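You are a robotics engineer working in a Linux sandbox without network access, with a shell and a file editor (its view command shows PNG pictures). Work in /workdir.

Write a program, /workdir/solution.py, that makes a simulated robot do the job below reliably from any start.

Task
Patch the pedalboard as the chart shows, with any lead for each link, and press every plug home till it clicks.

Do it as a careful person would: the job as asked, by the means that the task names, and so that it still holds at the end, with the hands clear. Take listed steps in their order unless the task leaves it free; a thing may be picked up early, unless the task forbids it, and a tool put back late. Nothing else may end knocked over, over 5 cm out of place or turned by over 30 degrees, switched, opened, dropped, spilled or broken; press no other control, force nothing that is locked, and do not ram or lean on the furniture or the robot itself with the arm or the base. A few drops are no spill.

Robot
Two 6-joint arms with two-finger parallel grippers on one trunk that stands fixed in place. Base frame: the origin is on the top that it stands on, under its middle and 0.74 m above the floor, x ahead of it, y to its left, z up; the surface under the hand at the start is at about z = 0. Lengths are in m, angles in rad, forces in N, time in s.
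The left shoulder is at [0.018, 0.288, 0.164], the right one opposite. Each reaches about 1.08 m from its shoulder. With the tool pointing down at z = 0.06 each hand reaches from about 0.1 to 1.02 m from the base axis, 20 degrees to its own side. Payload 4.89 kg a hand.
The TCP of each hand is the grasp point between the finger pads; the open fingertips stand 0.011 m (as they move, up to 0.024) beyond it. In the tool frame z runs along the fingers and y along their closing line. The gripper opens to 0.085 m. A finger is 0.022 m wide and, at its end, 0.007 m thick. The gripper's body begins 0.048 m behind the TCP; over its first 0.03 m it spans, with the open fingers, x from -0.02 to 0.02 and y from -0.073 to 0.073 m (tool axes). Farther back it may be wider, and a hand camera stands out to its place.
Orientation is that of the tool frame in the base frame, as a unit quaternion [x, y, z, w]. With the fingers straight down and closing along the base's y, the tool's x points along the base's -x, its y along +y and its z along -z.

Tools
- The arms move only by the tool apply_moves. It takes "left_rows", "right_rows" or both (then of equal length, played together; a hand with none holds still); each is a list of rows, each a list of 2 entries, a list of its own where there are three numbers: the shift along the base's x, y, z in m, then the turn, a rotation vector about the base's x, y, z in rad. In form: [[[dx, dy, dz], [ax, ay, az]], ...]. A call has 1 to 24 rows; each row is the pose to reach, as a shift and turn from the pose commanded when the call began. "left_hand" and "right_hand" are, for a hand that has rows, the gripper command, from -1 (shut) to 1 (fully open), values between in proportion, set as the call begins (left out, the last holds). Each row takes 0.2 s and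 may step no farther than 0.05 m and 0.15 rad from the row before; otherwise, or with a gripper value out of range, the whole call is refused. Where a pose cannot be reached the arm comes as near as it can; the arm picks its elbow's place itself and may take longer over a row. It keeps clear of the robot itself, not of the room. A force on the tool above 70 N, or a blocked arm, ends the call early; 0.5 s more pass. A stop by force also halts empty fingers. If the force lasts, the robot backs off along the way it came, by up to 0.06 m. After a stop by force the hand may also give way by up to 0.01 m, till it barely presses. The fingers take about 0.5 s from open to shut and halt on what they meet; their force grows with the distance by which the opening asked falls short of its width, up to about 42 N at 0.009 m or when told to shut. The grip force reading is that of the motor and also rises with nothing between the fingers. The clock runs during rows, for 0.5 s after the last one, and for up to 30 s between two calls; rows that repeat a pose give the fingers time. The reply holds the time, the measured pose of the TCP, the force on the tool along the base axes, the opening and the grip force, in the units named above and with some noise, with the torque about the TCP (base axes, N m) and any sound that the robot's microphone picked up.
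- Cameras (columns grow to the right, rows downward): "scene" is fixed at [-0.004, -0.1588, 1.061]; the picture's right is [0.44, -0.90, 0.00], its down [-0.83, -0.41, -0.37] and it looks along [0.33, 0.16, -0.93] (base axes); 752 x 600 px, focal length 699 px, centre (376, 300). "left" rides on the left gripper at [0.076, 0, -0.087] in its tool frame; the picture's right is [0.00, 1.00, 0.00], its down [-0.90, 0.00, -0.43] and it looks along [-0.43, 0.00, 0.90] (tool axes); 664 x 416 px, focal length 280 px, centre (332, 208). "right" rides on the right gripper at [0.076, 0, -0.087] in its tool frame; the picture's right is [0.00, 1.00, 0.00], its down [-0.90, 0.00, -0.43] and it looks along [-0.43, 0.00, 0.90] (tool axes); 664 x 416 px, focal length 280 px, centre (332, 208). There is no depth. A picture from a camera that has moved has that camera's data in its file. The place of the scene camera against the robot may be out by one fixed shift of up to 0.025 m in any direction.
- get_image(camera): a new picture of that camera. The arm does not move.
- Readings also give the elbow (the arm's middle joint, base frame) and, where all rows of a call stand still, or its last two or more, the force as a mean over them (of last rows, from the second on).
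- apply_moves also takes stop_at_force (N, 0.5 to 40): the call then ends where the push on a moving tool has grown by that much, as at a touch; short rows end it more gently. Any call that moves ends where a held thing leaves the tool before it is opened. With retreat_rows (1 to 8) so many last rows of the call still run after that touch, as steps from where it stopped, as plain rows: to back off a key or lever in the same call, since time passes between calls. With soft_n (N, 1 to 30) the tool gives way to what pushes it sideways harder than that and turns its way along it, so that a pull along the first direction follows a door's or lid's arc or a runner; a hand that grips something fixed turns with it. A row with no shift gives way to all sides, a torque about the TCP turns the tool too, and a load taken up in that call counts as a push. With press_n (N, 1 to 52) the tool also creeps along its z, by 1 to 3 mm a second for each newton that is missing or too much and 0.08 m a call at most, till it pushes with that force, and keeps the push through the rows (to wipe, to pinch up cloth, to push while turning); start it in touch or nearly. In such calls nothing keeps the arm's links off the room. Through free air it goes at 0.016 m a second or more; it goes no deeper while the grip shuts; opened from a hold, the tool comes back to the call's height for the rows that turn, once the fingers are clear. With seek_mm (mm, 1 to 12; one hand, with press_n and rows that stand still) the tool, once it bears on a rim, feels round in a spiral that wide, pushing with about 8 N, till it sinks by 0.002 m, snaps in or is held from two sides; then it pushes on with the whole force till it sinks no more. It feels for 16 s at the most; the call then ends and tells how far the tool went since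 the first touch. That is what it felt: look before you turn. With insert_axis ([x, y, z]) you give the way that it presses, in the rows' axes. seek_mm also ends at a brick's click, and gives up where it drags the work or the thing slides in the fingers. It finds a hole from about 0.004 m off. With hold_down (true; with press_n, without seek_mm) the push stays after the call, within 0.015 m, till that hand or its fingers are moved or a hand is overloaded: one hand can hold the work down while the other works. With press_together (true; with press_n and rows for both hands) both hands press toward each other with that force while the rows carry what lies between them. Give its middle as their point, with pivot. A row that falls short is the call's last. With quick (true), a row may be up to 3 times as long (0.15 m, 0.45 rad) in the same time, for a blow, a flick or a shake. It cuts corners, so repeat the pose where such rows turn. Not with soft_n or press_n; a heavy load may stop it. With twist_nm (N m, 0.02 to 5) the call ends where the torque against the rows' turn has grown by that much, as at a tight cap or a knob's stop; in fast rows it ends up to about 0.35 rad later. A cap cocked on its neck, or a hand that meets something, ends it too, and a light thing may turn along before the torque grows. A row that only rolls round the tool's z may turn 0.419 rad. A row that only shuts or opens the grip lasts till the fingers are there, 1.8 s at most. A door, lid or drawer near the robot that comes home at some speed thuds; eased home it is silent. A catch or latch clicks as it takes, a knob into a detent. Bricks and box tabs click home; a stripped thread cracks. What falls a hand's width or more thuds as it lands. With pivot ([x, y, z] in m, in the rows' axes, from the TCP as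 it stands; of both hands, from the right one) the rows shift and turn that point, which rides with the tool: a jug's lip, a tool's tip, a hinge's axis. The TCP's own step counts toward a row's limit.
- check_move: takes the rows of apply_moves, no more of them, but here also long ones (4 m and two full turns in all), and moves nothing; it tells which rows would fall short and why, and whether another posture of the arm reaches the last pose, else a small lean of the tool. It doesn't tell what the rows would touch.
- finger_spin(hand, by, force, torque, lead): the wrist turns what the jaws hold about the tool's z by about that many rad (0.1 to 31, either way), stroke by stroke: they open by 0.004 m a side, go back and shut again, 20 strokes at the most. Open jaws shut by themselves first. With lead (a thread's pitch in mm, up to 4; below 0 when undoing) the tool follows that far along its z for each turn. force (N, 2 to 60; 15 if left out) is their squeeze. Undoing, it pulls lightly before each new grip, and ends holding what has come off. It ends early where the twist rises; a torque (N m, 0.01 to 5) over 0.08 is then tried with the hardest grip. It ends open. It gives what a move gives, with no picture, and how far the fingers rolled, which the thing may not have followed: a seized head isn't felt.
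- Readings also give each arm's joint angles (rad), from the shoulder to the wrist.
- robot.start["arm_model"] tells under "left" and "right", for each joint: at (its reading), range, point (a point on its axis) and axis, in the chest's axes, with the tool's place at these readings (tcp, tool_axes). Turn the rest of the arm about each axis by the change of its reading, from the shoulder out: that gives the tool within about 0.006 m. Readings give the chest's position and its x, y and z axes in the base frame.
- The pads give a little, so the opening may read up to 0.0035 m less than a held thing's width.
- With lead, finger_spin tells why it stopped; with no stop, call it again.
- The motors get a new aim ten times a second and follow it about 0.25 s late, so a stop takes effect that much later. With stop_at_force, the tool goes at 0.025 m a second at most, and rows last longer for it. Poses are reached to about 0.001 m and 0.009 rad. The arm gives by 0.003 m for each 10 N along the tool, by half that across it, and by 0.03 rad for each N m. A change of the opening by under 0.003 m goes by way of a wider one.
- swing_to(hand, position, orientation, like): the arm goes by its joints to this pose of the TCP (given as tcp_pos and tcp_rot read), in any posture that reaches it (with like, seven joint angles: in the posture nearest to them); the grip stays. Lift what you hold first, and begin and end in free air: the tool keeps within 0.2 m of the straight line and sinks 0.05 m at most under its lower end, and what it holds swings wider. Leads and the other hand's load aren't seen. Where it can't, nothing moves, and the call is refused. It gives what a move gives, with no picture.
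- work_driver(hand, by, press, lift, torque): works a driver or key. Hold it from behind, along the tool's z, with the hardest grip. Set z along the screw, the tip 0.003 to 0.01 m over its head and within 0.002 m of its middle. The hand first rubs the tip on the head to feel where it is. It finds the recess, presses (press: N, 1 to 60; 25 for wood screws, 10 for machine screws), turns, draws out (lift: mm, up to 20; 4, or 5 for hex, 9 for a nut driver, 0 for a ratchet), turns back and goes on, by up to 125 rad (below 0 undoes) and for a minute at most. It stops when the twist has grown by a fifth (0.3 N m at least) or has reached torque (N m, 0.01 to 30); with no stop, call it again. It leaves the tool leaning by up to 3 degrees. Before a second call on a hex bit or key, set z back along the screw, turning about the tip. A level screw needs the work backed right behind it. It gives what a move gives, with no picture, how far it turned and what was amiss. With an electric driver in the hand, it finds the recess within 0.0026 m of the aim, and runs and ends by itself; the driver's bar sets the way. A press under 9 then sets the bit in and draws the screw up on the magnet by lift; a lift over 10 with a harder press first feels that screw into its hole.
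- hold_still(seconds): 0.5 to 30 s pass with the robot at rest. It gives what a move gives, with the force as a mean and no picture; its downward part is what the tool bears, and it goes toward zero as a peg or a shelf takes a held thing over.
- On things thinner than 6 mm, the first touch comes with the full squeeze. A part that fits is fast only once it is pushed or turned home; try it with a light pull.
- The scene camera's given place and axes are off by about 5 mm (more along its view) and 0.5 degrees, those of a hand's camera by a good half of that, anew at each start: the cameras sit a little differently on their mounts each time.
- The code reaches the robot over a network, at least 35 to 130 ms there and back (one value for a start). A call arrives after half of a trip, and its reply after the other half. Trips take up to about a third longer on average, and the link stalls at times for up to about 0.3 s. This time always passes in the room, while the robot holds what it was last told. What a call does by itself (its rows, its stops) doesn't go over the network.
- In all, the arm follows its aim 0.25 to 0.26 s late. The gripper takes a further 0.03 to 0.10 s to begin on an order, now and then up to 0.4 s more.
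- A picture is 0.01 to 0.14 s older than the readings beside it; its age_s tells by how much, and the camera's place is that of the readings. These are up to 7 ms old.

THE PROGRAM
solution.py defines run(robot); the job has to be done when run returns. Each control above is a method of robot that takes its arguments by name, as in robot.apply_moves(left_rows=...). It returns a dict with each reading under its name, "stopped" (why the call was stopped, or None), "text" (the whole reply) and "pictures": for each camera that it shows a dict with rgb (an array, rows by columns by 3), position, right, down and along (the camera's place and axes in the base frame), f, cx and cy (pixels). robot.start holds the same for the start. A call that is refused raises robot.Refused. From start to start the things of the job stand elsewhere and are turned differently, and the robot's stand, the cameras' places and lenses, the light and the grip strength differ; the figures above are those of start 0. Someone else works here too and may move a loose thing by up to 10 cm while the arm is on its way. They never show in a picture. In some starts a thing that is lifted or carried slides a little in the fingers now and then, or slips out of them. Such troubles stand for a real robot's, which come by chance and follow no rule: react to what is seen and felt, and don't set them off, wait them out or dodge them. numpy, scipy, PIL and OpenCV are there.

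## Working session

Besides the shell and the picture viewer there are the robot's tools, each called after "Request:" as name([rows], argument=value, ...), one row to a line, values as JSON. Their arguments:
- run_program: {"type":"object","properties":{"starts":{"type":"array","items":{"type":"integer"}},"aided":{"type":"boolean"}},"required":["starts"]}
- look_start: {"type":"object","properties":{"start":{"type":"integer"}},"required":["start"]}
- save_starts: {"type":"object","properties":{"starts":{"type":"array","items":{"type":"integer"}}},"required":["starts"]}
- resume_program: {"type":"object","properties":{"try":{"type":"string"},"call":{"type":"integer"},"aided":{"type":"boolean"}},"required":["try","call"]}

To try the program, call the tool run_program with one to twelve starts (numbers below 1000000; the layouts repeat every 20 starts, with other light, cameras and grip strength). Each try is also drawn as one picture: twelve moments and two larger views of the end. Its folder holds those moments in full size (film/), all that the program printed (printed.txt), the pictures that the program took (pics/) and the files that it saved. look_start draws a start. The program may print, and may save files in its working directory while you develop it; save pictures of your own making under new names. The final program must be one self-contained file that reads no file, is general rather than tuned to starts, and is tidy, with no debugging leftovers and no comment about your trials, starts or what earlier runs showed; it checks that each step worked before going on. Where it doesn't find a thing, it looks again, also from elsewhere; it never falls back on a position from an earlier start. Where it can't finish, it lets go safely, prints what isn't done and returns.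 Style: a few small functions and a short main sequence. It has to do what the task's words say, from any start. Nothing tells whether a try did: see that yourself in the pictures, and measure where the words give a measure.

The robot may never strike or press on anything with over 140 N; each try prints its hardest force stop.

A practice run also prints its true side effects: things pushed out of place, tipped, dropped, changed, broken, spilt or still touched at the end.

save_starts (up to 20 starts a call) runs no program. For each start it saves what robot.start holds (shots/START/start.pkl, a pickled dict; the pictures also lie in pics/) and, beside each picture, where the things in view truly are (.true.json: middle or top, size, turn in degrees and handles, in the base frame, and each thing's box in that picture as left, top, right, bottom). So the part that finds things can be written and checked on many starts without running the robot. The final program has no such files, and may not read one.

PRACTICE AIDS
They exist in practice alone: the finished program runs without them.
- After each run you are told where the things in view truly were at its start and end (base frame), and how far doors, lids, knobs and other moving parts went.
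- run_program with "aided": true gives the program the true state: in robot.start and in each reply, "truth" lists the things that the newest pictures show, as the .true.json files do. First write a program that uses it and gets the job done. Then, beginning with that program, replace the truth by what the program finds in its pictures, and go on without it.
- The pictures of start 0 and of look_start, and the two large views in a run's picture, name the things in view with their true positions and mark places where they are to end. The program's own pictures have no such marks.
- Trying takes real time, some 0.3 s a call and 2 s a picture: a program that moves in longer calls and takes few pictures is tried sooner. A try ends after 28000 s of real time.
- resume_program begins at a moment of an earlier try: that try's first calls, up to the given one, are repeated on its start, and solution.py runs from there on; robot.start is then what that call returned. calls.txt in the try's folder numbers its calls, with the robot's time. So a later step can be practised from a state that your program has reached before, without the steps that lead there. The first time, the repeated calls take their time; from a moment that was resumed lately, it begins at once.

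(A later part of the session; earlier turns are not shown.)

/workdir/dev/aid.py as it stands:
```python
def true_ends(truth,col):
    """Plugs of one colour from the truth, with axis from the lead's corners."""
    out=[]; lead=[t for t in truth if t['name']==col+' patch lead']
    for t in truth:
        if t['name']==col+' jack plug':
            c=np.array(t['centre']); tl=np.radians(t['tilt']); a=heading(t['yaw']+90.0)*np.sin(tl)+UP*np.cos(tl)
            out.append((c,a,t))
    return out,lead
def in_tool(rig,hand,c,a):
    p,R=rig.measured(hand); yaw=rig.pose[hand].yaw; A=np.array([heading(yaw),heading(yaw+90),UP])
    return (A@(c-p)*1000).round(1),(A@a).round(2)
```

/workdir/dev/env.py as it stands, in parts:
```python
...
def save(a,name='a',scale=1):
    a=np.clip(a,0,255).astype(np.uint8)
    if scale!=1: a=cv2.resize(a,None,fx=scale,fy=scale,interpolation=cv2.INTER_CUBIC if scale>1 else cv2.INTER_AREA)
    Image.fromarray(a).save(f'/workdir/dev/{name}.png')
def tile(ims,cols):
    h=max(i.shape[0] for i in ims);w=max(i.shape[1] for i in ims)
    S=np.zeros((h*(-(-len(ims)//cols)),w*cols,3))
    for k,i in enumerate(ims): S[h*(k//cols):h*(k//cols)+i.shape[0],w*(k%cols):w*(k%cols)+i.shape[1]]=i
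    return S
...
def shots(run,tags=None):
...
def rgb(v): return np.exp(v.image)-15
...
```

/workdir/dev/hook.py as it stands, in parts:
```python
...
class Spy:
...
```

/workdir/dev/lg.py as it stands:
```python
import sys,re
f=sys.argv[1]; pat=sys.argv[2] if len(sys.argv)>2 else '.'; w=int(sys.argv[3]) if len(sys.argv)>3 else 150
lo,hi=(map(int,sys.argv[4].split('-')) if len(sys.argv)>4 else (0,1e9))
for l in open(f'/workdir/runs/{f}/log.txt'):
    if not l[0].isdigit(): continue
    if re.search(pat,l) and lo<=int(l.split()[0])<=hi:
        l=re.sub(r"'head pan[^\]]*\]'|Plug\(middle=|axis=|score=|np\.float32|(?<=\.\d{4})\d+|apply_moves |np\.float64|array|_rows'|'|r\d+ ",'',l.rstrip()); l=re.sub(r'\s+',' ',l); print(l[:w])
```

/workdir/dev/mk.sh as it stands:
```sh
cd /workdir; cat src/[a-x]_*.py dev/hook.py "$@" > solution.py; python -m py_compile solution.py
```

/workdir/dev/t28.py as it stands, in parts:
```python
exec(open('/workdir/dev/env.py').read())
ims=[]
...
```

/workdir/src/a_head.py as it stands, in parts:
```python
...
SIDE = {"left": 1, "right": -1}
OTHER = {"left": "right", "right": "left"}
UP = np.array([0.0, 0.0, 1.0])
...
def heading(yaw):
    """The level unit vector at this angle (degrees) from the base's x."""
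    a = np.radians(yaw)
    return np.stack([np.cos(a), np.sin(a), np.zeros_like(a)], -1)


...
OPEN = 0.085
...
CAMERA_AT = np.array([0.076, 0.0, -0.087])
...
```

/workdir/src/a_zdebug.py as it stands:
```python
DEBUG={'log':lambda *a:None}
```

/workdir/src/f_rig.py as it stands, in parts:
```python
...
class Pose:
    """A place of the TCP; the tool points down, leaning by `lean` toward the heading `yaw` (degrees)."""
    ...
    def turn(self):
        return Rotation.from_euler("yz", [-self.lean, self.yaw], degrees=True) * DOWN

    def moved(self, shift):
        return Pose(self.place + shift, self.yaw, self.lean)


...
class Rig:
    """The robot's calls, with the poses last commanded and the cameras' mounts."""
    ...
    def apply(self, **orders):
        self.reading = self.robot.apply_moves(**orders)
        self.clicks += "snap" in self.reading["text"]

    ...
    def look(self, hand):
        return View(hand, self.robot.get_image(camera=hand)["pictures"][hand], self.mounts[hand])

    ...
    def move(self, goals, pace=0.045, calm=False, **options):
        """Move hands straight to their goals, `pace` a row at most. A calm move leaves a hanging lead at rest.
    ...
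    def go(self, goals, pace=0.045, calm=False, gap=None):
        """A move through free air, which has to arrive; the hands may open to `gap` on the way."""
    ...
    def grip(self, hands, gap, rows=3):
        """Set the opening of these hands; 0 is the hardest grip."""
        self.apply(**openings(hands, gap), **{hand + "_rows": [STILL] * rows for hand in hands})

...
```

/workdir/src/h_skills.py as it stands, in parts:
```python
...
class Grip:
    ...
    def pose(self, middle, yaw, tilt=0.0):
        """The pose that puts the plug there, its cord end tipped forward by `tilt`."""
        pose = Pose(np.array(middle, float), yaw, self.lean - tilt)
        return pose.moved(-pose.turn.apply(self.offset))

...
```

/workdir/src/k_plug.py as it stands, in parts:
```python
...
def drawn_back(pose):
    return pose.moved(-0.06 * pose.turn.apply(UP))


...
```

Request:
run_program(starts=[112,114,109,116,110,113,115,117,118,111])

```text
start 112: the program ran to its end; ended at 574 s after 425 calls; force stops 0; side effects: none; picture: runs/027_start112/film.png
truly, at the start (base frame, m): red patch lead middle [0.473, 0.422, 0.003]; red jack plug middle [0.353, 0.408, 0.007], turned -73.0 degrees; red jack plug middle [0.366, 0.366, 0.007], turned -73.0 degrees; yellow patch lead middle [0.341, 0.397, 0.003]; yellow jack plug middle [0.234, 0.34, 0.007], turned -52.0 degrees; yellow jack plug middle [0.261, 0.305, 0.007], turned -52.0 degrees; purple patch lead middle [0.372, -0.211, 0.005]; purple jack plug middle [0.26, -0.182, 0.009], turned 67.0 degrees; purple jack plug middle [0.255, -0.227, 0.007], turned 106.0 degrees; grey patch lead middle [0.365, -0.33, 0.007]; grey jack plug middle [0.247, -0.314, 0.007], turned 79.0 degrees; grey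 jack plug middle [0.254, -0.354, 0.008], turned 109.0 degrees; pink patch lead middle [0.332, -0.516, 0.003]; pink jack plug middle [0.25, -0.426, 0.007], turned -127.0 degrees; patch chart middle [0.602, -0.042, 0.133], turned -94.0 degrees; pedalboard middle [0.29, 0.051, 0.039], turned -87.0 degrees
truly, at the end (base frame, m): red patch lead middle [0.312, 0.01, 0.098]; red jack plug middle [0.342, -0.086, 0.071], turned -18.0 degrees; red jack plug middle [0.33, 0.114, 0.071], turned 174.0 degrees; yellow patch lead middle [0.385, 0.052, 0.14]; yellow jack plug middle [0.328, 0.148, 0.071], turned -160.0 degrees; yellow jack plug middle [0.339, -0.042, 0.071], turned -35.0 degrees; purple patch lead middle [0.33, 0.132, 0.174]; purple jack plug middle [0.323, 0.226, 0.071], turned 52.0 degrees; purple jack plug middle [0.334, 0.036, 0.071], turned -148.0 degrees; grey patch lead middle [0.386, -0.018, 0.139]; grey jack plug middle [0.344, -0.12, 0.071], turned 169.0 degrees; grey jack plug middle [0.333, 0.07, 0.071], turned 48.0 degrees; pink patch lead middle [0.296, 0.088, 0.109]; pink jack plug middle [0.337, -0.008, 0.071], turned 21.0 degrees; pink jack plug middle [0.326, 0.192, 0.071], turned -147.0 degrees

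start 114: the program ran to its end; ended at 652 s after 598 calls; force stops 0; side effects: none; picture: runs/027_start114/film.png
truly, at the start (base frame, m): red patch lead middle [0.327, 0.397, 0.003]; red jack plug middle [0.231, 0.472, 0.007], turned -118.0 degrees; red jack plug middle [0.211, 0.434, 0.007], turned -118.0 degrees; yellow patch lead middle [0.202, 0.216, 0.003]; yellow jack plug middle [0.113, 0.299, 0.007], turned -123.0 degrees; yellow jack plug middle [0.09, 0.262, 0.007], turned -123.0 degrees; purple patch lead middle [0.206, -0.193, 0.003]; purple jack plug middle [0.097, -0.14, 0.007], turned -106.0 degrees; purple jack plug middle [0.085, -0.182, 0.007], turned -106.0 degrees; grey patch lead middle [0.451, -0.311, 0.003]; grey jack plug middle [0.352, -0.242, 0.007], turned -114.0 degrees; grey jack plug middle [0.334, -0.282, 0.007], turned -114.0 degrees; pink patch lead middle [0.186, -0.326, 0.003]; pink jack plug middle [0.097, -0.244, 0.007], turned -122.0 degrees; valve shield middle [0.37, 0.65, 0.029], turned -90.0 degrees; valve shield middle [0.37, 0.588, 0.029], turned -90.0 degrees
truly, at the end (base frame, m): red patch lead middle [0.286, 0.096, 0.12]; red jack plug middle [0.31, 0.007, 0.071], turned -19.0 degrees; red jack plug middle [0.315, 0.197, 0.071], turned 168.0 degrees; yellow patch lead middle [0.359, 0.147, 0.11]; yellow jack plug middle [0.316, 0.241, 0.071], turned -98.0 degrees; yellow jack plug middle [0.311, 0.041, 0.071], turned 15.0 degrees; purple patch lead middle [0.267, 0.029, 0.083]; purple jack plug middle [0.308, -0.07, 0.071], turned 17.0 degrees; purple jack plug middle [0.313, 0.12, 0.071], turned -163.0 degrees; grey patch lead middle [0.275, 0.061, 0.099]; grey jack plug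 middle [0.309, -0.037, 0.071], turned 8.0 degrees; grey jack plug middle [0.314, 0.163, 0.071], turned -164.0 degrees; pink patch lead middle [0.358, 0.172, 0.144]; pink jack plug middle [0.317, 0.276, 0.071], turned 139.0 degrees; pink jack plug middle [0.311, 0.085, 0.071], turned -71.0 degrees
trying again: the plug did not click home

start 109: the program ran to its end; ended at 686 s after 665 calls; force stops 0; side effects: none; picture: runs/027_start109/film.png
truly, at the start (base frame, m): red patch lead middle [0.437, 0.316, 0.003]; red jack plug middle [0.318, 0.343, 0.007], turned -92.0 degrees; red jack plug middle [0.316, 0.3, 0.007], turned -92.0 degrees; yellow patch lead middle [0.275, 0.281, 0.003]; yellow jack plug middle [0.153, 0.282, 0.007], turned -80.0 degrees; yellow jack plug middle [0.161, 0.239, 0.007], turned -80.0 degrees; purple patch lead middle [0.231, -0.275, 0.003]; purple jack plug middle [0.112, -0.256, 0.007], turned -91.0 degrees; purple jack plug middle [0.112, -0.3, 0.007], turned -91.0 degrees; grey patch lead middle [0.306, -0.37, 0.003]; grey jack plug middle [0.202, -0.309, 0.007], turned -110.0 degrees; grey jack plug middle [0.187, -0.351, 0.007], turned -110.0 degrees; pink patch lead middle [0.42, -0.449, 0.003]; pink jack plug middle [0.3, -0.466, 0.007], turned -72.0 degrees; pink jack plug middle [0.314, -0.507, 0.007], turned -72.0 degrees; patch chart middle [0.472, 0.001, 0.133], turned -91.0 degrees
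truly, at the end (base frame, m): red patch lead middle [0.226, -0.092, 0.099]; red jack plug middle [0.242, -0.188, 0.071], turned -55.0 degrees; red jack plug middle [0.261, 0.001, 0.071], turned 170.0 degrees; yellow patch lead middle [0.312, 0.013, 0.139]; yellow jack plug middle [0.274, 0.122, 0.071], turned -166.0 degrees; yellow jack plug middle [0.254, -0.077, 0.071], turned -50.0 degrees; purple patch lead middle [0.269, 0.06, 0.176]; purple jack plug middle [0.258, -0.033, 0.071], turned -19.0 degrees; purple jack plug middle [0.277, 0.156, 0.071], turned -173.0 degrees; grey patch lead middle [0.217, -0.049, 0.098]; grey jack plug middle [0.246, -0.155, 0.071], turned 6.0 degrees; grey jack plug middle [0.266, 0.045, 0.071], turned -168.0 degrees; pink patch lead middle [0.217, -0.011, 0.105]; pink jack plug middle [0.25, -0.111, 0.071], turned 5.0 degrees; pink jack plug middle [0.269, 0.078, 0.071], turned -166.0 degrees; valve shield middle [0.37, 0.426, 0.029], turned -90.0 degrees
trying again: the plug is not where it was seen, or not in reach
trying again: the plug is not where it was seen, or not in reach

start 116: the program ran to its end; ended at 586 s after 473 calls; force stops 0; side effects: none; picture: runs/027_start116/film.png
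truly, at the start (base frame, m): red patch lead middle [0.216, 0.329, 0.003]; yellow patch lead middle [0.361, 0.305, 0.003]; yellow jack plug middle [0.24, 0.303, 0.007], turned -79.0 degrees; yellow jack plug middle [0.248, 0.26, 0.007], turned -79.0 degrees; purple patch lead middle [0.227, -0.198, 0.003]; purple jack plug middle [0.104, -0.188, 0.007], turned -77.0 degrees; purple jack plug middle [0.114, -0.231, 0.007], turned -77.0 degrees; grey patch lead middle [0.295, -0.404, 0.003]; grey jack plug middle [0.197, -0.333, 0.007], turned -117.0 degrees; grey jack plug middle [0.177, -0.372, 0.007], turned -117.0 degrees; pink patch lead middle [0.43, -0.529, 0.003]; pink jack plug middle [0.333, -0.456, 0.007], turned -116.0 degrees; pink jack plug middle [0.313, -0.496, 0.007], turned -116.0 degrees; red t-shirt middle [0.318, -0.854, 0.026]; patch chart middle [0.56, -0.055, 0.133], turned -89.0 degrees; blue polishing cloth middle [0.113, -0.806, 0.015]
truly, at the end (base frame, m): red patch lead middle [0.42, 0.053, 0.138]; red jack plug middle [0.396, 0.154, 0.071], turned -158.0 degrees; red jack plug middle [0.346, -0.029, 0.071], turned -13.0 degrees; yellow patch lead middle [0.382, -0.106, 0.117]; yellow jack plug middle [0.355, 0.004, 0.071], turned -178.0 degrees; yellow jack plug middle [0.305, -0.18, 0.071], turned -57.0 degrees; purple patch lead middle [0.321, -0.037, 0.101]; purple jack plug middle [0.314, -0.147, 0.071], turned 10.0 degrees; purple jack plug middle [0.366, 0.046, 0.071], turned 137.0 degrees; grey patch lead middle [0.325, 0.027, 0.111]; grey jack plug middle [0.335, -0.072, 0.071], turned -4.0 degrees; grey jack plug middle [0.386, 0.121, 0.071], turned -168.0 degrees; pink patch lead middle [0.313, -0.003, 0.099]; pink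 jack plug middle [0.326, -0.105, 0.071], turned -3.0 degrees; pink jack plug middle [0.375, 0.079, 0.071], turned -175.0 degrees; valve shield middle [0.37, 0.426, 0.029], turned -90.0 degrees

start 110: the program ran to its end; ended at 546 s after 427 calls; force stops 0; side effects: none; picture: runs/027_start110/film.png
truly, at the start (base frame, m): red patch lead middle [0.316, 0.444, 0.003]; red jack plug middle [0.199, 0.476, 0.007], turned -95.0 degrees; red jack plug middle [0.196, 0.433, 0.007], turned -95.0 degrees; yellow patch lead middle [0.432, 0.369, 0.003]; yellow jack plug middle [0.312, 0.389, 0.007], turned -89.0 degrees; yellow jack plug middle [0.313, 0.345, 0.007], turned -89.0 degrees; purple jack plug middle [0.193, -0.149, 0.007], turned -106.0 degrees; purple jack plug middle [0.181, -0.191, 0.007], turned -106.0 degrees; grey patch lead middle [0.541, -0.259, 0.005]; pink patch lead middle [0.466, -0.325, 0.003]; pink jack plug middle [0.355, -0.355, 0.007], turned -60.0 degrees; pink jack plug middle [0.364, -0.399, 0.007], turned -63.0 degrees; patch chart middle [0.647, 0.067, 0.133], turned -92.0 degrees; valve shield middle [0.47, 0.526, 0.029], turned -90.0 degrees; valve shield middle [0.47, 0.588, 0.029], turned -90.0 degrees
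truly, at the end (base frame, m): red patch lead middle [0.357, 0.17, 0.171]; red jack plug middle [0.364, 0.074, 0.071], turned -10.0 degrees; red jack plug middle [0.377, 0.263, 0.071], turned -161.0 degrees; yellow patch lead middle [0.417, 0.122, 0.141]; yellow jack plug middle [0.375, 0.229, 0.071], turned -168.0 degrees; yellow jack plug middle [0.361, 0.03, 0.071], turned -45.0 degrees; purple patch lead middle [0.411, 0.051, 0.138]; purple jack plug middle [0.369, 0.152, 0.071], turned -146.0 degrees; purple jack plug middle [0.355, -0.048, 0.071], turned -6.0 degrees; grey patch lead middle [0.334, 0.018, 0.082]; grey jack plug middle [0.353, -0.082, 0.071], turned 2.0 degrees; grey jack plug middle [0.366, 0.108, 0.071], turned -160.0 degrees; pink patch lead middle [0.327, 0.09, 0.102]; pink jack plug middle [0.358, -0.004, 0.071], turned 5.0 degrees; pink jack plug middle [0.371, 0.186, 0.071], turned -162.0 degrees

start 113: the program ran to its end; ended at 784 s after 684 calls; force stops 0; side effects: none; picture: runs/027_start113/film.png
truly, at the start (base frame, m): red patch lead middle [0.387, 0.373, 0.003]; red jack plug middle [0.275, 0.42, 0.007], turned -102.0 degrees; red jack plug middle [0.266, 0.377, 0.007], turned -102.0 degrees; yellow patch lead middle [0.265, 0.285, 0.003]; yellow jack plug middle [0.151, 0.324, 0.007], turned -98.0 degrees; yellow jack plug middle [0.144, 0.28, 0.007], turned -98.0 degrees; purple patch lead middle [0.234, -0.21, 0.003]; purple jack plug middle [0.139, -0.135, 0.007], turned -118.0 degrees; purple jack plug middle [0.119, -0.173, 0.007], turned -118.0 degrees; grey patch lead middle [0.284, -0.318, 0.003]; grey jack plug middle [0.193, -0.239, 0.007], turned -119.0 degrees; grey jack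 plug middle [0.169, -0.276, 0.007], turned -122.0 degrees; pink patch lead middle [0.323, -0.352, 0.005]; pink jack plug middle [0.202, -0.365, 0.007], turned -78.0 degrees; pink jack plug middle [0.215, -0.404, 0.007], turned -73.0 degrees; patch chart middle [0.525, 0.034, 0.133], turned -81.0 degrees
truly, at the end (base frame, m): red patch lead middle [0.419, 0.08, 0.134]; red jack plug middle [0.45, -0.011, 0.071], turned -26.0 degrees; red jack plug middle [0.44, 0.179, 0.071], turned 177.0 degrees; yellow patch lead middle [0.474, 0.226, 0.141]; yellow jack plug middle [0.436, 0.257, 0.081], turned -174.0 degrees; yellow jack plug middle [0.369, 0.21, 0.074], turned -97.0 degrees; purple patch lead middle [0.496, 0.128, 0.132]; purple jack plug middle [0.438, 0.223, 0.071], turned -138.0 degrees; purple jack plug middle [0.448, 0.023, 0.071], turned 1.0 degrees; grey patch lead middle [0.487, 0.051, 0.1]; grey jack plug middle [0.442, 0.145, 0.071], turned -141.0 degrees; grey jack plug middle [0.452, -0.055, 0.071], turned -20.0 degrees; pink patch lead middle [0.477, 0.033, 0.084]; pink jack plug middle [0.454, -0.089, 0.072], turned 10.0 degrees; pink jack plug middle [0.529, 0.058, 0.008], turned 149.0 degrees
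trying again: the plug did not click home
trying again: the right hand fell short of its goal
trying again: a plug sits badly in the fingers
trying again: no loose plug is in sight and in reach
trying again: no loose plug is in sight and in reach
trying again: no loose plug is in sight and in reach
trying again: no loose plug is in sight and in reach
trying again: no loose plug is in sight and in reach
trying again: no loose plug is in sight and in reach
trying again: no loose plug is in sight and in reach
not done: (np.int64(0), np.int64(5))

start 115: the program ran to its end; ended at 565 s after 439 calls; force stops 0; side effects: none; picture: runs/027_start115/film.png
truly, at the start (base frame, m): red patch lead middle [0.304, 0.472, 0.003]; red jack plug middle [0.185, 0.45, 0.007], turned -69.0 degrees; red jack plug middle [0.201, 0.409, 0.007], turned -69.0 degrees; yellow patch lead middle [0.502, 0.358, 0.003]; yellow jack plug middle [0.389, 0.386, 0.007], turned -96.0 degrees; yellow jack plug middle [0.385, 0.342, 0.007], turned -96.0 degrees; purple patch lead middle [0.414, -0.194, 0.003]; purple jack plug middle [0.297, -0.165, 0.007], turned -93.0 degrees; purple jack plug middle [0.294, -0.209, 0.007], turned -93.0 degrees; grey patch lead middle [0.407, -0.265, 0.003]; grey jack plug middle [0.289, -0.243, 0.007], turned -90.0 degrees; grey jack plug middle [0.288, -0.286, 0.007], turned -90.0 degrees; pink patch lead middle [0.292, -0.322, 0.003]; pink jack plug middle [0.17, -0.325, 0.007], turned -75.0 degrees; pink jack plug middle [0.181, -0.368, 0.007], turned -75.0 degrees; patch chart middle [0.638, 0.161, 0.133], turned -98.0 degrees
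truly, at the end (base frame, m): red patch lead middle [0.385, 0.114, 0.145]; red jack plug middle [0.378, 0.013, 0.071], turned -34.0 degrees; red jack plug middle [0.435, 0.204, 0.071], turned 138.0 degrees; yellow patch lead middle [0.445, 0.05, 0.137]; yellow jack plug middle [0.422, 0.162, 0.071], turned 156.0 degrees; yellow jack plug middle [0.368, -0.02, 0.071], turned -41.0 degrees; purple patch lead middle [0.463, 0.134, 0.148]; purple jack plug middle [0.445, 0.237, 0.071], turned -157.0 degrees; purple jack plug middle [0.39, 0.055, 0.071], turned -27.0 degrees; grey patch lead middle [0.331, 0.014, 0.09]; grey jack plug middle [0.346, -0.094, 0.071], turned -6.0 degrees; grey jack plug middle [0.4, 0.088, 0.071], turned 178.0 degrees; pink patch lead middle [0.353, 0.041, 0.1]; pink jack plug middle [0.355, -0.062, 0.071], turned -3.0 degrees; pink jack plug middle [0.413, 0.13, 0.071], turned 172.0 degrees
trying again: the fingers missed the plug

start 117: the program ran to its end; ended at 546 s after 450 calls; force stops 0; side effects: none; picture: runs/027_start117/film.png
truly, at the start (base frame, m): red patch lead middle [0.544, 0.388, 0.003]; red jack plug middle [0.447, 0.461, 0.007], turned -116.0 degrees; red jack plug middle [0.427, 0.421, 0.007], turned -116.0 degrees; yellow patch lead middle [0.31, 0.324, 0.003]; yellow jack plug middle [0.189, 0.314, 0.007], turned -75.0 degrees; yellow jack plug middle [0.2, 0.271, 0.007], turned -75.0 degrees; purple patch lead middle [0.318, -0.172, 0.003]; grey patch lead middle [0.545, -0.261, 0.003]; grey jack plug middle [0.431, -0.222, 0.007], turned -98.0 degrees; grey jack plug middle [0.425, -0.265, 0.007], turned -98.0 degrees; patch chart middle [0.659, 0.116, 0.133], turned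 -93.0 degrees; pedalboard middle [0.363, 0.102, 0.039], turned -92.0 degrees; valve shield middle [0.47, 0.526, 0.029], turned -90.0 degrees
truly, at the end (base frame, m): red patch lead middle [0.397, 0.18, 0.173]; red jack plug middle [0.406, 0.083, 0.071], turned -38.0 degrees; red jack plug middle [0.412, 0.273, 0.071], turned 139.0 degrees; yellow patch lead middle [0.389, 0.095, 0.145]; yellow jack plug middle [0.404, 0.005, 0.071], turned -2.0 degrees; yellow jack plug middle [0.409, 0.195, 0.071], turned 175.0 degrees; purple patch lead middle [0.363, 0.028, 0.088]; purple jack plug middle [0.401, -0.073, 0.071], turned 12.0 degrees; purple jack plug middle [0.407, 0.118, 0.071], turned -164.0 degrees; grey patch lead middle [0.367, 0.063, 0.103]; grey jack plug middle [0.402, -0.039, 0.071], turned 7.0 degrees; grey jack plug middle [0.408, 0.161, 0.071], turned -164.0 degrees; pink patch lead middle [0.367, 0.141, 0.119]; pink jack plug middle [0.405, 0.039, 0.071], turned 21.0 degrees; pink jack plug middle [0.411, 0.239, 0.072], turned -150.0 degrees

start 118: the program ran to its end; ended at 578 s after 461 calls; force stops 0; side effects: none; picture: runs/027_start118/film.png
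truly, at the start (base frame, m): red patch lead middle [0.316, 0.404, 0.003]; red jack plug middle [0.195, 0.415, 0.007], turned -84.0 degrees; red jack plug middle [0.199, 0.371, 0.007], turned -84.0 degrees; yellow patch lead middle [0.321, 0.246, 0.003]; yellow jack plug middle [0.22, 0.312, 0.007], turned -115.0 degrees; yellow jack plug middle [0.202, 0.273, 0.007], turned -115.0 degrees; purple patch lead middle [0.427, -0.239, 0.003]; purple jack plug middle [0.309, -0.21, 0.007], turned -93.0 degrees; purple jack plug middle [0.307, -0.254, 0.007], turned -93.0 degrees; grey patch lead middle [0.267, -0.307, 0.003]; grey jack plug middle [0.156, -0.259, 0.007], turned -103.0 degrees; grey jack plug middle [0.146, -0.302, 0.007], turned -103.0 degrees; pink patch lead middle [0.43, -0.423, 0.003]; pink jack plug middle [0.312, -0.396, 0.007], turned -92.0 degrees; pink jack plug middle [0.31, -0.44, 0.007], turned -92.0 degrees; patch chart middle [0.614, 0.022, 0.133], turned -88.0 degrees
truly, at the end (base frame, m): red patch lead middle [0.385, 0.018, 0.138]; red jack plug middle [0.332, 0.116, 0.071], turned -165.0 degrees; red jack plug middle [0.332, -0.074, 0.071], turned -43.0 degrees; yellow patch lead middle [0.385, -0.06, 0.132]; yellow jack plug middle [0.332, 0.038, 0.071], turned -163.0 degrees; yellow jack plug middle [0.332, -0.152, 0.071], turned -39.0 degrees; purple patch lead middle [0.38, 0.064, 0.142]; purple jack plug middle [0.332, 0.16, 0.071], turned -127.0 degrees; purple jack plug middle [0.332, -0.04, 0.071], turned -1.0 degrees; grey patch lead middle [0.382, 0.104, 0.144]; grey jack plug middle [0.332, 0.194, 0.071], turned -123.0 degrees; grey jack plug middle [0.332, 0.004, 0.071], turned -19.0 degrees; pink patch lead middle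 [0.304, -0.021, 0.097]; pink jack plug middle [0.332, -0.118, 0.071], turned 5.0 degrees; pink jack plug middle [0.332, 0.082, 0.071], turned -160.0 degrees
trying again: the plug is not where it was seen, or not in reach

start 111: the program ran to its end; ended at 660 s after 504 calls; force stops 0; side effects: none; picture: runs/027_start111/film.png
truly, at the start (base frame, m): red patch lead middle [0.382, 0.332, 0.003]; red jack plug middle [0.263, 0.355, 0.007], turned -90.0 degrees; red jack plug middle [0.263, 0.311, 0.007], turned -90.0 degrees; yellow patch lead middle [0.257, 0.251, 0.003]; yellow jack plug middle [0.137, 0.273, 0.007], turned -90.0 degrees; yellow jack plug middle [0.137, 0.229, 0.007], turned -90.0 degrees; purple patch lead middle [0.228, -0.321, 0.003]; purple jack plug middle [0.119, -0.268, 0.007], turned -106.0 degrees; purple jack plug middle [0.107, -0.31, 0.007], turned -106.0 degrees; grey patch lead middle [0.336, -0.309, 0.004]; grey jack plug middle [0.217, -0.331, 0.008], turned -67.0 degrees; grey jack plug middle [0.233, -0.373, 0.007], turned -69.0 degrees; pink patch lead middle [0.306, -0.527, 0.003]; pink jack plug middle [0.202, -0.464, 0.007], turned -111.0 degrees; pink jack plug middle [0.187, -0.505, 0.007], turned -111.0 degrees; patch chart middle [0.561, 0.02, 0.133], turned -91.0 degrees
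truly, at the end (base frame, m): red patch lead middle [0.255, -0.082, 0.096]; red jack plug middle [0.299, -0.168, 0.071], turned -34.0 degrees; red jack plug middle [0.254, 0.017, 0.071], turned 170.0 degrees; yellow patch lead middle [0.299, 0.045, 0.138]; yellow jack plug middle [0.226, 0.135, 0.071], turned -144.0 degrees; yellow jack plug middle [0.273, -0.06, 0.071], turned -28.0 degrees; purple patch lead middle [0.289, 0.084, 0.142]; purple jack plug middle [0.218, 0.168, 0.071], turned -165.0 degrees; purple jack plug middle [0.262, -0.017, 0.071], turned -25.0 degrees; grey patch lead middle [0.231, -0.048, 0.097]; grey jack plug middle [0.291, -0.135, 0.071], turned 6.0 degrees; grey jack plug middle [0.244, 0.059, 0.071], turned -151.0 degrees; pink patch lead middle [0.219, -0.009, 0.106]; pink jack plug middle [0.281, -0.093, 0.071], turned 21.0 degrees; pink jack plug middle [0.236, 0.092, 0.071], turned -148.0 degrees; valve shield middle [0.37, 0.426, 0.029], turned -90.0 degrees
trying again: a plug sits badly in the fingers
trying again: the plug did not enter its socket
```

```bash
cd /workdir && export OMP_NUM_THREADS=1 OPENBLAS_NUM_THREADS=1 && python dev/st.py '027_*' | cut -c1-230; python dev/lg.py 027_start113 'TROUBLE' 100 | head -4;  python dev/lg.py 027_start114 'TROUBLE' 100 | head -4
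```

```text
027_start109 leans 36/30 34/36 31/38 26/32 34/40 seeks 1 closein 25 far 11
   enter F | home lat | depth 29.4-34.9 20 | holes
   other 27@96:press 27@359:press 26@259:press 25@257:press 431 the plug is not where it was seen, or not in reach 508 the plug is not where it was seen, or not in reach
027_start110 leans 34/36 33/29 33/34 29/32 31/36 seeks 1 closein 19 far 13
   enter F | home lat | depth 26.0-31.1 22 | holes
   other 43@420:press 35@418:press 25@422:press 25@172:press
027_start111 leans 31/36 32/36 32/30 31/35 18/35 26/32 30/33 seeks 3 closein 19 far 17
   enter F | home lat | depth 28.9-30.9 20 | holes
   other 27@370:press 25@499:press 25@492:press 25@289:press 246 a plug sits badly in the fingers 273 the plug did not enter its socket
027_start112 leans 37/32 33/33 28/31 37/38 38/38 seeks 1 closein 19 far 14
   enter F | home lat | depth 30.0-31.0 20 | holes
   other 28@98:press 28@331:press 26@172:press 25@165:press
027_start113 leans 36/39 33/26 32/31 36/33 28/37 None None seeks 0 closein 21 far 12
   enter F | home lat | depth 27.7-31.1 21 | holes
   other 46@435:press 39@433:press 31@447:measure_grips 29@431:press 436 the plug did not click home 438 the right hand fell short of its goal 448 a plug sits badly in the fingers 482 no loose plug is in sight and in reach 515 no 
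027_start114 leans 37/32 28/38 29/34 34/31 32/35 36/35 seeks 3 closein 17 far 19
   enter F | home lat | depth 14.2-31.2 26 | holes
   other 34@252:press 30@254:press 28@591:press 27@401:press 537 the plug did not click home
027_start115 leans 31/40 39/31 28/32 38/31 33/31 seeks 2 closein 19 far 16
   enter F | home lat | depth 30.2-31.0 20 | holes
   other 27@208:press 26@281:press 25@199:press 23@434:press 50 the fingers missed the plug
027_start116 leans 28/33 41/36 34/39 37/40 33/31 seeks 0 closein 24 far 10
   enter F | home lat | depth 30.5-31.7 20 | holes
   other 27@177:press 26@342:press 25@96:press 25@91:press
027_start117 leans 34/32 37/38 30/30 36/37 35/34 seeks 2 closein 22 far 15
   enter F | home lat | depth 30.2-30.8 20 | holes
   other 28@436:press 25@362:press 24@96:press 24@260:press
027_start118 leans 27/34 38/40 31/33 39/32 32/25 seeks 0 closein 24 far 12
   enter F | home lat | depth 30.4-31.2 20 | holes
   other 26@357:press 26@275:press 26@268:press 26@198:press 115 the plug is not where it was seen, or not in reach
436 t513.9 TROUBLE the plug did not click home
438 t517.2 TROUBLE the right hand fell short of its goal
448 t529.3 TROUBLE a plug sits badly in the fingers
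482 t567.9 TROUBLE no loose plug is in sight and in reach
537 t598.3 TROUBLE the plug did not click home
```

```bash
cd /workdir && export OMP_NUM_THREADS=1 OPENBLAS_NUM_THREADS=1 && cat > dev/l2.sh <<'E'
python /workdir/dev/lg.py "$1" "$2" 2000 "$3" | sed -E 's/stopped in row ([0-9]+) \((left|right) hand\): (.{30})[^|]*/STOP\1:\3 /; s/\["?STOP[^|]*//' | cut -c1-${4:-170}
E
sh dev/l2.sh 027_start113 . 412-450 200; echo; sh dev/l2.sh 027_start114 . 515-545 200; echo;  sh dev/l2.sh 027_start110 . 410-424 200
```

```text
412 t488.4 pic right measure_grips
413 t490.2 measure_grips {right: 6, left: 6} | l [0.3539 0.0816 0.4774] F[-0.1, 0.4, -0.6] g0.0136 | r [ 0.376 -0.0239 0.4976] F[-0.7, -1.2, -0.6] g0.0136
414 t490.2 pic left measure_grips
414 t490.2 edges [0.7786 0.6839]
414 t490.2 edges [0.652 0.7951]
414 t490.2 grips {left: Grip(offset=([ 0.0059, -0.0003, 0.0185]), lean=(27.7000), trusted=True), right: Grip(offset=([0.0052, 0.0005, 0.0178]), lean=(37.45), trusted=True)}
415 t490.2 plugging_yaws check_move {left: 5, right: 5} ["left hand would fall short: row 3 (row 3: the arm would meet the robots body; short by 0.013 m and 0.0 rad; another posture of the arm reaches
416 t490.2 plugging_yaws check_move {left: 5, right: 5} ["left hand would fall short: row 3 (row 3: the arm would meet the robots body; short by 0.013 m and 0.0 rad; another posture of the arm reaches
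417 t490.2 plugging_yaws check_move {left: 5, right: 5} ["left hand would fall short: row 3, 4 (row 3: the arm would meet the robots body; short by 0.032 m and 0.0 rad; another posture of the arm reac
418 t490.2 plugging_yaws check_move {left: 5, right: 5} [every row is in reach]
419 t493.3 plug_in {left: 8, right: 8} | l [0.3118 0.196 0.298 ] F[-0.4, 0.7, 0.2] g0.0136 | r [0.3124 0.0036 0.2964] F[0.1, 0.7, 0.4] g0.0136
420 t494.8 plug_in {left: 5, right: 5} | l [0.3118 0.1954 0.157 ] F[-0.3, -0.2, -0.6] g0.0136 | r [0.3127 0.0036 0.1558] F[-0.6, 1.2, -0.4] g0.0136
421 t496.0 enter {left: 3} | l [0.3125 0.196 0.1316] F[0.4, -0.2, 0.2] g0.0136
422 t497.0 enter {left: 1} | l [0.3132 0.1961 0.1316] F[0.7, 0.1, -0.9] g0.0136
423 t498.8 enter {left: 6, stop_at_force: 8} | l [0.3131 0.1957 0.1174] F[-1.7, -0.7, 2.4] g0.0136
423 t498.8 depth 0.0109
424 t500.7 press {left: 7, stop_at_force: 28} [heard: snap] | l [0.3129 0.1955 0.0983] F[-7.2, 2.2, 25.9] g0.0136
424 t500.7 home depth 0.0300 9
425 t501.5 press {left: 1} | l [0.3128 0.1955 0.0983] F[-1.1, 0.9, 9.4] g0.0136
426 t502.4 press {left: 2, stop_at_force: 22} | l [0.3128 0.1956 0.0983] F[-6.8, -1.9, 25.3] g0.0136
426 t502.4 home depth 0.0300 9
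427 t503.2 press {left: 1} | l [0.3129 0.1953 0.0983] F[-4.0, 0.4, 9.7] g0.0136
428 t504.4 enter {right: 3} | r [0.3122 0.0037 0.1307] F[0.6, 0.5, 0.9] g0.0136
429 t505.1 enter {right: 1} | r [0.3112 0.0024 0.1293] F[-0.5, 0.1, 0.7] g0.0136
430 t506.9 enter {right: 6, stop_at_force: 8} | r [0.3116 0.0031 0.1155] F[0.4, 1.1, 3.3] g0.0136
430 t506.9 depth 0.0109
431 t508.9 press {right: 7, stop_at_force: 28} | r [0.3114 0.0034 0.0987] F[-0.5, -1.3, 29.2] g0.0136
431 t508.9 home depth 0.0276 9
432 t509.6 press {right: 1} | r [0.3119 0.0038 0.099 ] F[-2.2, 1.9, 11.3] g0.0136
433 t511.0 press {right: 4, stop_at_force: 36} | r [0.3111 0.0039 0.0981] F[-3.6, -2.2, 38.9] g0.0136
433 t511.0 home depth 0.0282 9
434 t511.8 press {right: 1} | r [0.3115 0.0039 0.0984] F[-0.9, -0.1, 15.4] g0.0136
435 t513.1 press {right: 4, stop_at_force: 40} | r [0.3109 0.0035 0.0974] F[-2.8, -4.3, 45.3] g0.0138
435 t513.1 home depth 0.0288 9
436 t513.9 press {right: 1} | r [0.3115 0.0036 0.0977] F[0.4, 0.7, 17.4] g0.0138
436 t513.9 TROUBLE the plug did not click home
437 t515.4 recover hold_still {seconds: 1.0}
438 t517.2 rise {left: 6, right: 6} | l [0.3143 0.1969 0.3456] F[-0.6, -0.1, -2.8] g0.0141 | r [0.313 0.004 0.3359] F[0.6, 0.2, -27.2] g0.0139
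438 t517.2 TROUBLE the right hand fell short of its goal
439 t518.8 recover hold_still {seconds: 1.0}
440 t521.4 hold_level {right: 10, left: 10} [heard: pop] | l [0.2386 0.0946 0.4535] F[-3.5, 4.3, -18.9] g0.0024 | r [ 0.2394 -0.0974 0.4646] F[-0.4, -3.2, -11.4] g0.0031
441 t523.6 measure_grips {left: 8, right: 8} | l [0.3796 0.0244 0.4992] F[-0.1, 7.2, -17.2] g0.0024 | r [ 0.3552 -0.0825 0.4765] F[-2.2, -7.7, -14.8] g0.0031
442 t523.6 pic right measure_grips
443 t525.4 measure_grips {right: 6, left: 6} | l [0.3547 0.083 0.4819] F[-4.1, 10.6, -11.8] g0.0024 | r [ 0.378 -0.0277 0.4911] F[4.2, -12.1, -20.8] g0.0031
444 t525.4 pic left measure_grips
444 t525.4 edges [0.5819 0.3715]
444 t525.4 edges [0.5623 0.7098]
444 t525.4 grips {left: None, right: None}
445 t527.7 measure_grips {left: 5, right: 5} | l [0.3794 0.0217 0.5484] F[-2.0, 9.9, -10.6] g0.0024 | r [ 0.3662 -0.083 0.5287] F[0.8, -10.7, -22.0] g0.0031
446 t527.7 pic right measure_grips
447 t529.3 measure_grips {right: 5, left: 5} | l [0.3674 0.0846 0.531 ] F[-4.0, 14.3, -6.6] g0.0024 | r [ 0.3762 -0.0255 0.545 ] F[5.6, -14.9, -26.4] g0.0031
448 t529.3 pic left measure_grips
448 t529.3 edges [0.5444 0.436 ]
448 t529.3 edges [0.6849 0.599 ]
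448 t529.3 grips {left: None, right: None}
448 t529.3 TROUBLE a plug sits badly in the fingers
449 t531.5 recover hold_still {seconds: 1.0}
450 t532.9 recover {left_hand: -0.4117, right_hand: -0.4117, left: 3, right: 3} [heard: thud, thud, thud, thud] | l [0.3682 0.0816 0.5322] F[-0.5, 0.4, 0.2] g0.0244 | r [ 0.3728 -0.0221 0.5537] F[-0.8

515 t574.2 plugging_yaws check_move {left: 5, right: 5} ["left hand would fall short: row 3, 4 (row 3: the arm would meet the robots body; short by 0.02 m and 0.0 rad; another posture of the arm reach
516 t574.2 plugging_yaws check_move {left: 5, right: 5} ["left hand would fall short: row 3 (row 3: the arm would meet the robots body; short by 0.004 m and 0.0 rad; another posture of the arm reaches
517 t574.2 plugging_yaws check_move {left: 5, right: 5} ["left hand would fall short: row 3, 4, 5 (row 3: the arm would meet the robots body; short by 0.063 m and 0.0 rad; another posture of the arm r
518 t574.2 plugging_yaws check_move {left: 5, right: 5} ["left hand would fall short: row 3, 4 (row 3: the arm would meet the robots body; short by 0.051 m and 0.0 rad; another posture of the arm reac
519 t574.2 plugging_yaws check_move {left: 5, right: 5} ["left hand would fall short: row 3, 4 (row 3: the arm would meet the robots body; short by 0.018 m and 0.0 rad; another posture of the arm reac
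520 t574.2 plugging_yaws check_move {left: 5, right: 5} ["left hand would fall short: row 3 (row 3: the arm would meet the robots body; short by 0.004 m and 0.0 rad; another posture of the arm reaches
521 t574.2 plugging_yaws check_move {left: 5, right: 5} ["left hand would fall short: row 3, 4, 5 (row 3: the arm would meet the robots body; short by 0.044 m and 0.0 rad; another posture of the arm r
522 t574.2 plugging_yaws check_move {left: 5, right: 5} ["left hand would fall short: row 3 (row 3: the arm would meet the robots body; short by 0.004 m and 0.0 rad; another posture of the arm reaches
523 t574.2 plugging_yaws check_move {left: 5, right: 5} ["left hand would fall short: row 3, 4, 5 (row 3: the arm would meet the robots body; short by 0.017 m and 0.0 rad; another posture of the arm r
524 t574.2 plugging_yaws check_move {left: 5, right: 5} ["left hand would fall short: row 3, 4 (row 3: the arm would meet the robots body; short by 0.051 m and 0.0 rad; another posture of the arm reac
525 t574.2 plugging_yaws check_move {left: 5, right: 5} [every row is in reach]
526 t581.0 plug_in {left: 9, right: 9} | l [0.3175 0.271 0.2982] F[-0.9, 0.2, -0.5] g0.0135 | r [0.3075 0.0868 0.2956] F[-0.5, -0.6, -0.8] g0.0137
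527 t582.6 plug_in {left: 5, right: 5} | l [0.3164 0.2716 0.16 ] F[-0.5, -0.5, -0.5] g0.0135 | r [0.3073 0.0872 0.1547] F[-0.8, 0.0, 0.4] g0.0137
528 t583.8 enter {left: 3} | l [0.3169 0.2729 0.1348] F[0.0, 0.6, -0.1] g0.0135
529 t584.6 enter {left: 1} | l [0.3172 0.2715 0.1304] F[-0.3, -1.1, -0.4] g0.0135
530 t586.0 enter {left: 6, stop_at_force: 8} STOP4:the force on the tool changed  | l [0.3185 0.2714 0.1278] F[0.8, 0.2, 0.7] g0.0135
530 t586.0 depth 0.0008
531 t591.1 enter {left: 3, press_n: 10, seek_mm: 5, insert_axis: [0, 0, -1]} STOP3:it sank and bears again, or is | l [0.3188 0.2699 0.1112] F[0.7, 0.6, 1.5] g0.0135
531 t591.1 sought depth 0.0175
532 t592.6 press {left: 6, stop_at_force: 28} STOP4:the force on the tool changed  | l [0.3183 0.2702 0.1107] F[-1.8, 0.1, 1.9] g0.0135
532 t592.6 home depth 0.0180 8
533 t593.5 press {left: 1} | l [0.3183 0.2702 0.1107] F[-2.2, -0.4, 3.1] g0.0135
534 t595.0 press {left: 6, stop_at_force: 36} STOP5:the force on the tool changed  | l [0.3186 0.2701 0.1107] F[-1.9, 2.0, 3.6] g0.0135
534 t595.0 home depth 0.0180 8
535 t595.9 press {left: 1} | l [0.3183 0.27 0.1107] F[-1.0, -0.2, 4.3] g0.0135
536 t597.5 press {left: 6, stop_at_force: 40} STOP5:the force on the tool changed  | l [0.3184 0.2702 0.1105] F[-0.3, 2.2, 4.8] g0.0135
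536 t597.5 home depth 0.0182 8
537 t598.3 press {left: 1} | l [0.3184 0.2699 0.1106] F[-0.5, 3.8, 2.9] g0.0135
537 t598.3 TROUBLE the plug did not click home
538 t599.9 recover hold_still {seconds: 1.0}
539 t602.5 rise {left: 6, right: 6} | l [0.3164 0.2691 0.3535] F[-0.3, -0.6, 0.5] g0.0135 | r [0.3076 0.0893 0.3502] F[0.1, 0.4, -0.6] g0.0137
540 t606.3 hold_level {right: 12, left: 12} | l [0.2459 0.0889 0.4547] F[0.5, -0.3, -0.3] g0.0135 | r [ 0.2421 -0.092 0.4569] F[0.0, 0.1, 0.4] g0.0137
541 t608.5 measure_grips {left: 8, right: 8} | l [0.3853 0.0168 0.4994] F[0.1, -1.0, -0.7] g0.0135 | r [ 0.3546 -0.0799 0.4782] F[0.5, 0.0, -0.2] g0.0137
542 t608.5 pic right measure_grips
543 t610.5 measure_grips {right: 6, left: 6} | l [0.357 0.0824 0.4774] F[-0.2, -0.1, -0.3] g0.0135 | r [ 0.3774 -0.0224 0.4952] F[-1.2, 0.1, 0.9] g0.0137
544 t610.5 pic left measure_grips
544 t610.5 edges [0.8523 0.8455]
544 t610.5 edges [0.8313 0.836 ]
544 t610.5 grips {left: Grip(offset=([ 0.0143, -0.0001, 0.0135]), lean=(35.5), trusted=True), right: Grip(offset=([0.0068, 0. , 0.0158]), lean=(35.35), trusted=True)}
545 t610.5 plugging_yaws check_move {left: 5, right: 5} ["left hand would fall short: row 2, 3, 4, 5 (row 2: the arm would meet the robots body; short by 0.019 m and 0.0 rad; another posture of the ar

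410 t522.8 press {left: 1} | l [0.3645 0.2609 0.0995] F[-3.6, -1.0, 6.7] g0.0139
411 t523.8 press {left: 2, stop_at_force: 22} | l [0.3643 0.2609 0.0994] F[-6.9, 0.1, 22.2] g0.0139
411 t523.8 home depth 0.0311 9
412 t524.7 press {left: 1} | l [0.3646 0.2609 0.0995] F[-3.1, -1.3, 5.5] g0.0139
413 t525.9 enter {right: 3} | r [0.3665 0.0746 0.1312] F[1.6, -3.1, 3.8] g0.0137
414 t526.7 enter {right: 1} | r [0.3647 0.0745 0.129 ] F[0.8, -3.8, 4.4] g0.0137
415 t528.5 enter {right: 6, stop_at_force: 8} | r [0.3646 0.0743 0.1151] F[0.2, -4.4, 6.5] g0.0137
415 t528.5 depth 0.0105
416 t530.9 press {right: 7, stop_at_force: 28} STOP7:the force on the tool changed  | r [0.3638 0.0742 0.0996] F[-1.0, -1.3, 2.8] g0.0137
416 t530.9 home depth 0.0260 9
417 t531.7 press {right: 1} | r [0.3639 0.0744 0.0996] F[0.3, -0.4, 4.9] g0.0137
418 t533.2 press {right: 4, stop_at_force: 36} | r [0.3643 0.0748 0.0981] F[-5.0, -5.9, 34.6] g0.0137
418 t533.2 home depth 0.0275 9
419 t534.0 press {right: 1} | r [0.3642 0.0747 0.0977] F[-2.9, -2.3, 13.6] g0.0137
420 t535.4 press {right: 4, stop_at_force: 40} | r [0.3641 0.0747 0.0969] F[-6.0, -8.1, 42.2] g0.0137
420 t535.4 home depth 0.0287 9
421 t536.2 press {right: 1} [heard: snap] | r [0.3638 0.0746 0.0947] F[-1.1, -2.4, 11.8] g0.0137
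422 t537.2 press {right: 2, stop_at_force: 22} | r [0.3639 0.0746 0.0947] F[-1.8, -3.3, 24.4] g0.0137
422 t537.2 home depth 0.0309 10
423 t538.1 press {right: 1} | r [0.364 0.0746 0.0947] F[-0.8, -3.2, 12.8] g0.0137
424 t540.3 back_off {left_hand: -0.4117, right_hand: -0.4117, left: 3, right: 3} | l [0.3644 0.2609 0.0995] F[0.2, -0.4, 0.8] g0.0249 | r [0.3625 0.0762 0.0961] F[-3.7, 6.4, 2.5] g0.0241
```

```bash
cd /workdir && sed -n '429,437p' runs/027_start113/calls.txt | cut -c1-150; sed -n '531,536p' runs/027_start114/calls.txt | cut -c1-150; ls dev; ls runs/027_start113/film
```

```text
429 505.1 s apply_moves
430 506.9 s apply_moves
431 508.9 s apply_moves
432 509.6 s apply_moves
433 511.0 s apply_moves
434 511.8 s apply_moves
435 513.1 s apply_moves
436 513.9 s apply_moves
437 515.4 s hold_still
531 591.1 s apply_moves
532 592.6 s apply_moves
533 593.5 s apply_moves
534 595.0 s apply_moves
535 595.9 s apply_moves
536 597.5 s apply_moves
a.png
aid.py
b.png
cands.pkl
e1.py
e10.py
e2.py
e3.py
e4.py
e5.py
e6.py
e7.py
e8.py
e9.py
env.py
feats.pkl
geo.py
hook.py
l2.sh
layouts.py
lg.py
lib0.py
main.py
mk.sh
plugs.pkl
sheet.py
sheet0.png
sheet1.png
sheet2.png
sheet3.png
sheet4.png
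st.py
t1.py
t10.py
t11.py
t12.py
t13.py
t14.py
t15.py
t16.py
t17.py
t18.py
t19.py
t2.py
t20.py
t21.py
t22.py
t23.py
t24.py
t25.py
t26.py
t27.py
t28.py
t3.py
t4.py
t5.py
t6.py
t7.py
t8.py
t9.py
00_0s.png
01_39s.png
02_66s.png
03_104s.png
04_131s.png
05_190s.png
06_238s.png
07_332s.png
08_418s.png
09_576s.png
10_675s.png
11_784s.png
```

```bash
cd /workdir && cat > dev/peek.py <<'E'
def run(robot):
    robot=Spy(robot); DEBUG['log']=robot.log
    rig=Rig(robot)
    for c in ('scene','left','right'): robot.get_image(camera=c)
    print(rig.pose)
    stuck='right' if robot.start['right_ft_force'][2]>20 else 'left'
    free=OTHER[stuck]; s=SIDE[free]
    rig.grip([free],0.025); rig.move({free:drawn_back(rig.pose[free])},pace=0.015); rig.move({free:rig.pose[free].moved(0.1*UP)})
    target=rig.pose[stuck].place+0.0*UP
    for sight,lean,dist in ((-s*75,50,0.2),(-s*110,45,0.2),(-s*45,45,0.22)):
        cam=Pose(target-dist*heading(sight)+0.08*UP,sight,lean)
        try: rig.go({free:cam.moved(-cam.turn.apply(CAMERA_AT)+0.03*UP)},gap=OPEN)
        except Trouble as t: print(t)
        rig.look(free)
E
sh dev/mk.sh dev/peek.py
```

```text
(no output)
```

Request:
resume_program(try="027_start113", call=433)

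```text
start 113: the program ran to its end; ended at 519 s after 12 calls; force stops 0; side effects: pedalboard is still touched; patch red is still touched; picture: runs/028_start113/film.png
truly, at the start (base frame, m): red patch lead middle [0.387, 0.373, 0.003]; red jack plug middle [0.275, 0.42, 0.007], turned -102.0 degrees; red jack plug middle [0.266, 0.377, 0.007], turned -102.0 degrees; yellow patch lead middle [0.265, 0.285, 0.003]; yellow jack plug middle [0.151, 0.324, 0.007], turned -98.0 degrees; yellow jack plug middle [0.144, 0.28, 0.007], turned -98.0 degrees; purple patch lead middle [0.234, -0.21, 0.003]; purple jack plug middle [0.139, -0.135, 0.007], turned -118.0 degrees; purple jack plug middle [0.119, -0.173, 0.007], turned -118.0 degrees; grey patch lead middle [0.284, -0.318, 0.003]; grey jack plug middle [0.193, -0.239, 0.007], turned -119.0 degrees; grey jack plug middle [0.169, -0.276, 0.007], turned -122.0 degrees; pink patch lead middle [0.323, -0.352, 0.005]; pink jack plug middle [0.202, -0.365, 0.007], turned -78.0 degrees; pink jack plug middle [0.215, -0.404, 0.007], turned -73.0 degrees; patch chart middle [0.525, 0.034, 0.133], turned -81.0 degrees
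truly, at the end (base frame, m): red patch lead middle [0.311, 0.078, 0.119]; red jack plug middle [0.357, -0.002, 0.072], turned -15.0 degrees; red jack plug middle [0.311, 0.182, 0.074], turned -173.0 degrees; yellow patch lead middle [0.264, 0.289, 0.003]; yellow jack plug middle [0.141, 0.281, 0.007], turned -96.0 degrees; purple patch lead middle [0.343, 0.131, 0.117]; purple jack plug middle [0.379, 0.221, 0.008], turned -33.0 degrees; purple jack plug middle [0.348, 0.031, 0.073], turned 7.0 degrees; grey patch lead middle [0.392, 0.069, 0.127]; grey jack plug middle [0.319, 0.149, 0.073], turned -133.0 degrees; grey jack plug middle [0.367, -0.045, 0.072], turned 5.0 degrees; pink patch lead middle [0.318, 0.01, 0.101]; pink jack plug middle [0.375, -0.078, 0.076], turned 20.0 degrees; pink jack plug middle [0.33, 0.107, 0.073], turned -160.0 degrees; pedalboard middle [0.291, 0.08, 0.04], turned -76.0 degrees; patch chart middle [0.525, 0.034, 0.133], turned -81.0 degrees
{'left': Pose(place=array([0.3137, 0.1955, 0.1247]), yaw=np.float64(0.4152280700759263), lean=np.float64(27.406921865454933)), 'right': Pose(place=array([0.3108, 0.0035, 0.0906]), yaw=np.float64(15.380241730596765), lean=np.float64(37.95536276980732))}
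```

```bash
cd /workdir && export OMP_NUM_THREADS=1 OPENBLAS_NUM_THREADS=1 && cat > dev/t29.py <<'E'
exec(open('/workdir/dev/env.py').read())
run=sys.argv[1]; lo,hi=map(int,sys.argv[2].split('-'))
ims=[]
for p in shots(run):
    if lo<=p['n']<=hi:
        im=rgb(p['view']).copy(); cv2.putText(im,'%d %s'%(p['n'],p['cam']),(5,20),0,0.6,(255,255,0),2); ims.append(im)
save(tile(ims,int(sys.argv[3]) if len(sys.argv)>3 else 2),scale=float(sys.argv[4]) if len(sys.argv)>4 else 1)
E
python dev/t29.py 027_start113 440-448 2 1.2
```

```text
(no output)
```

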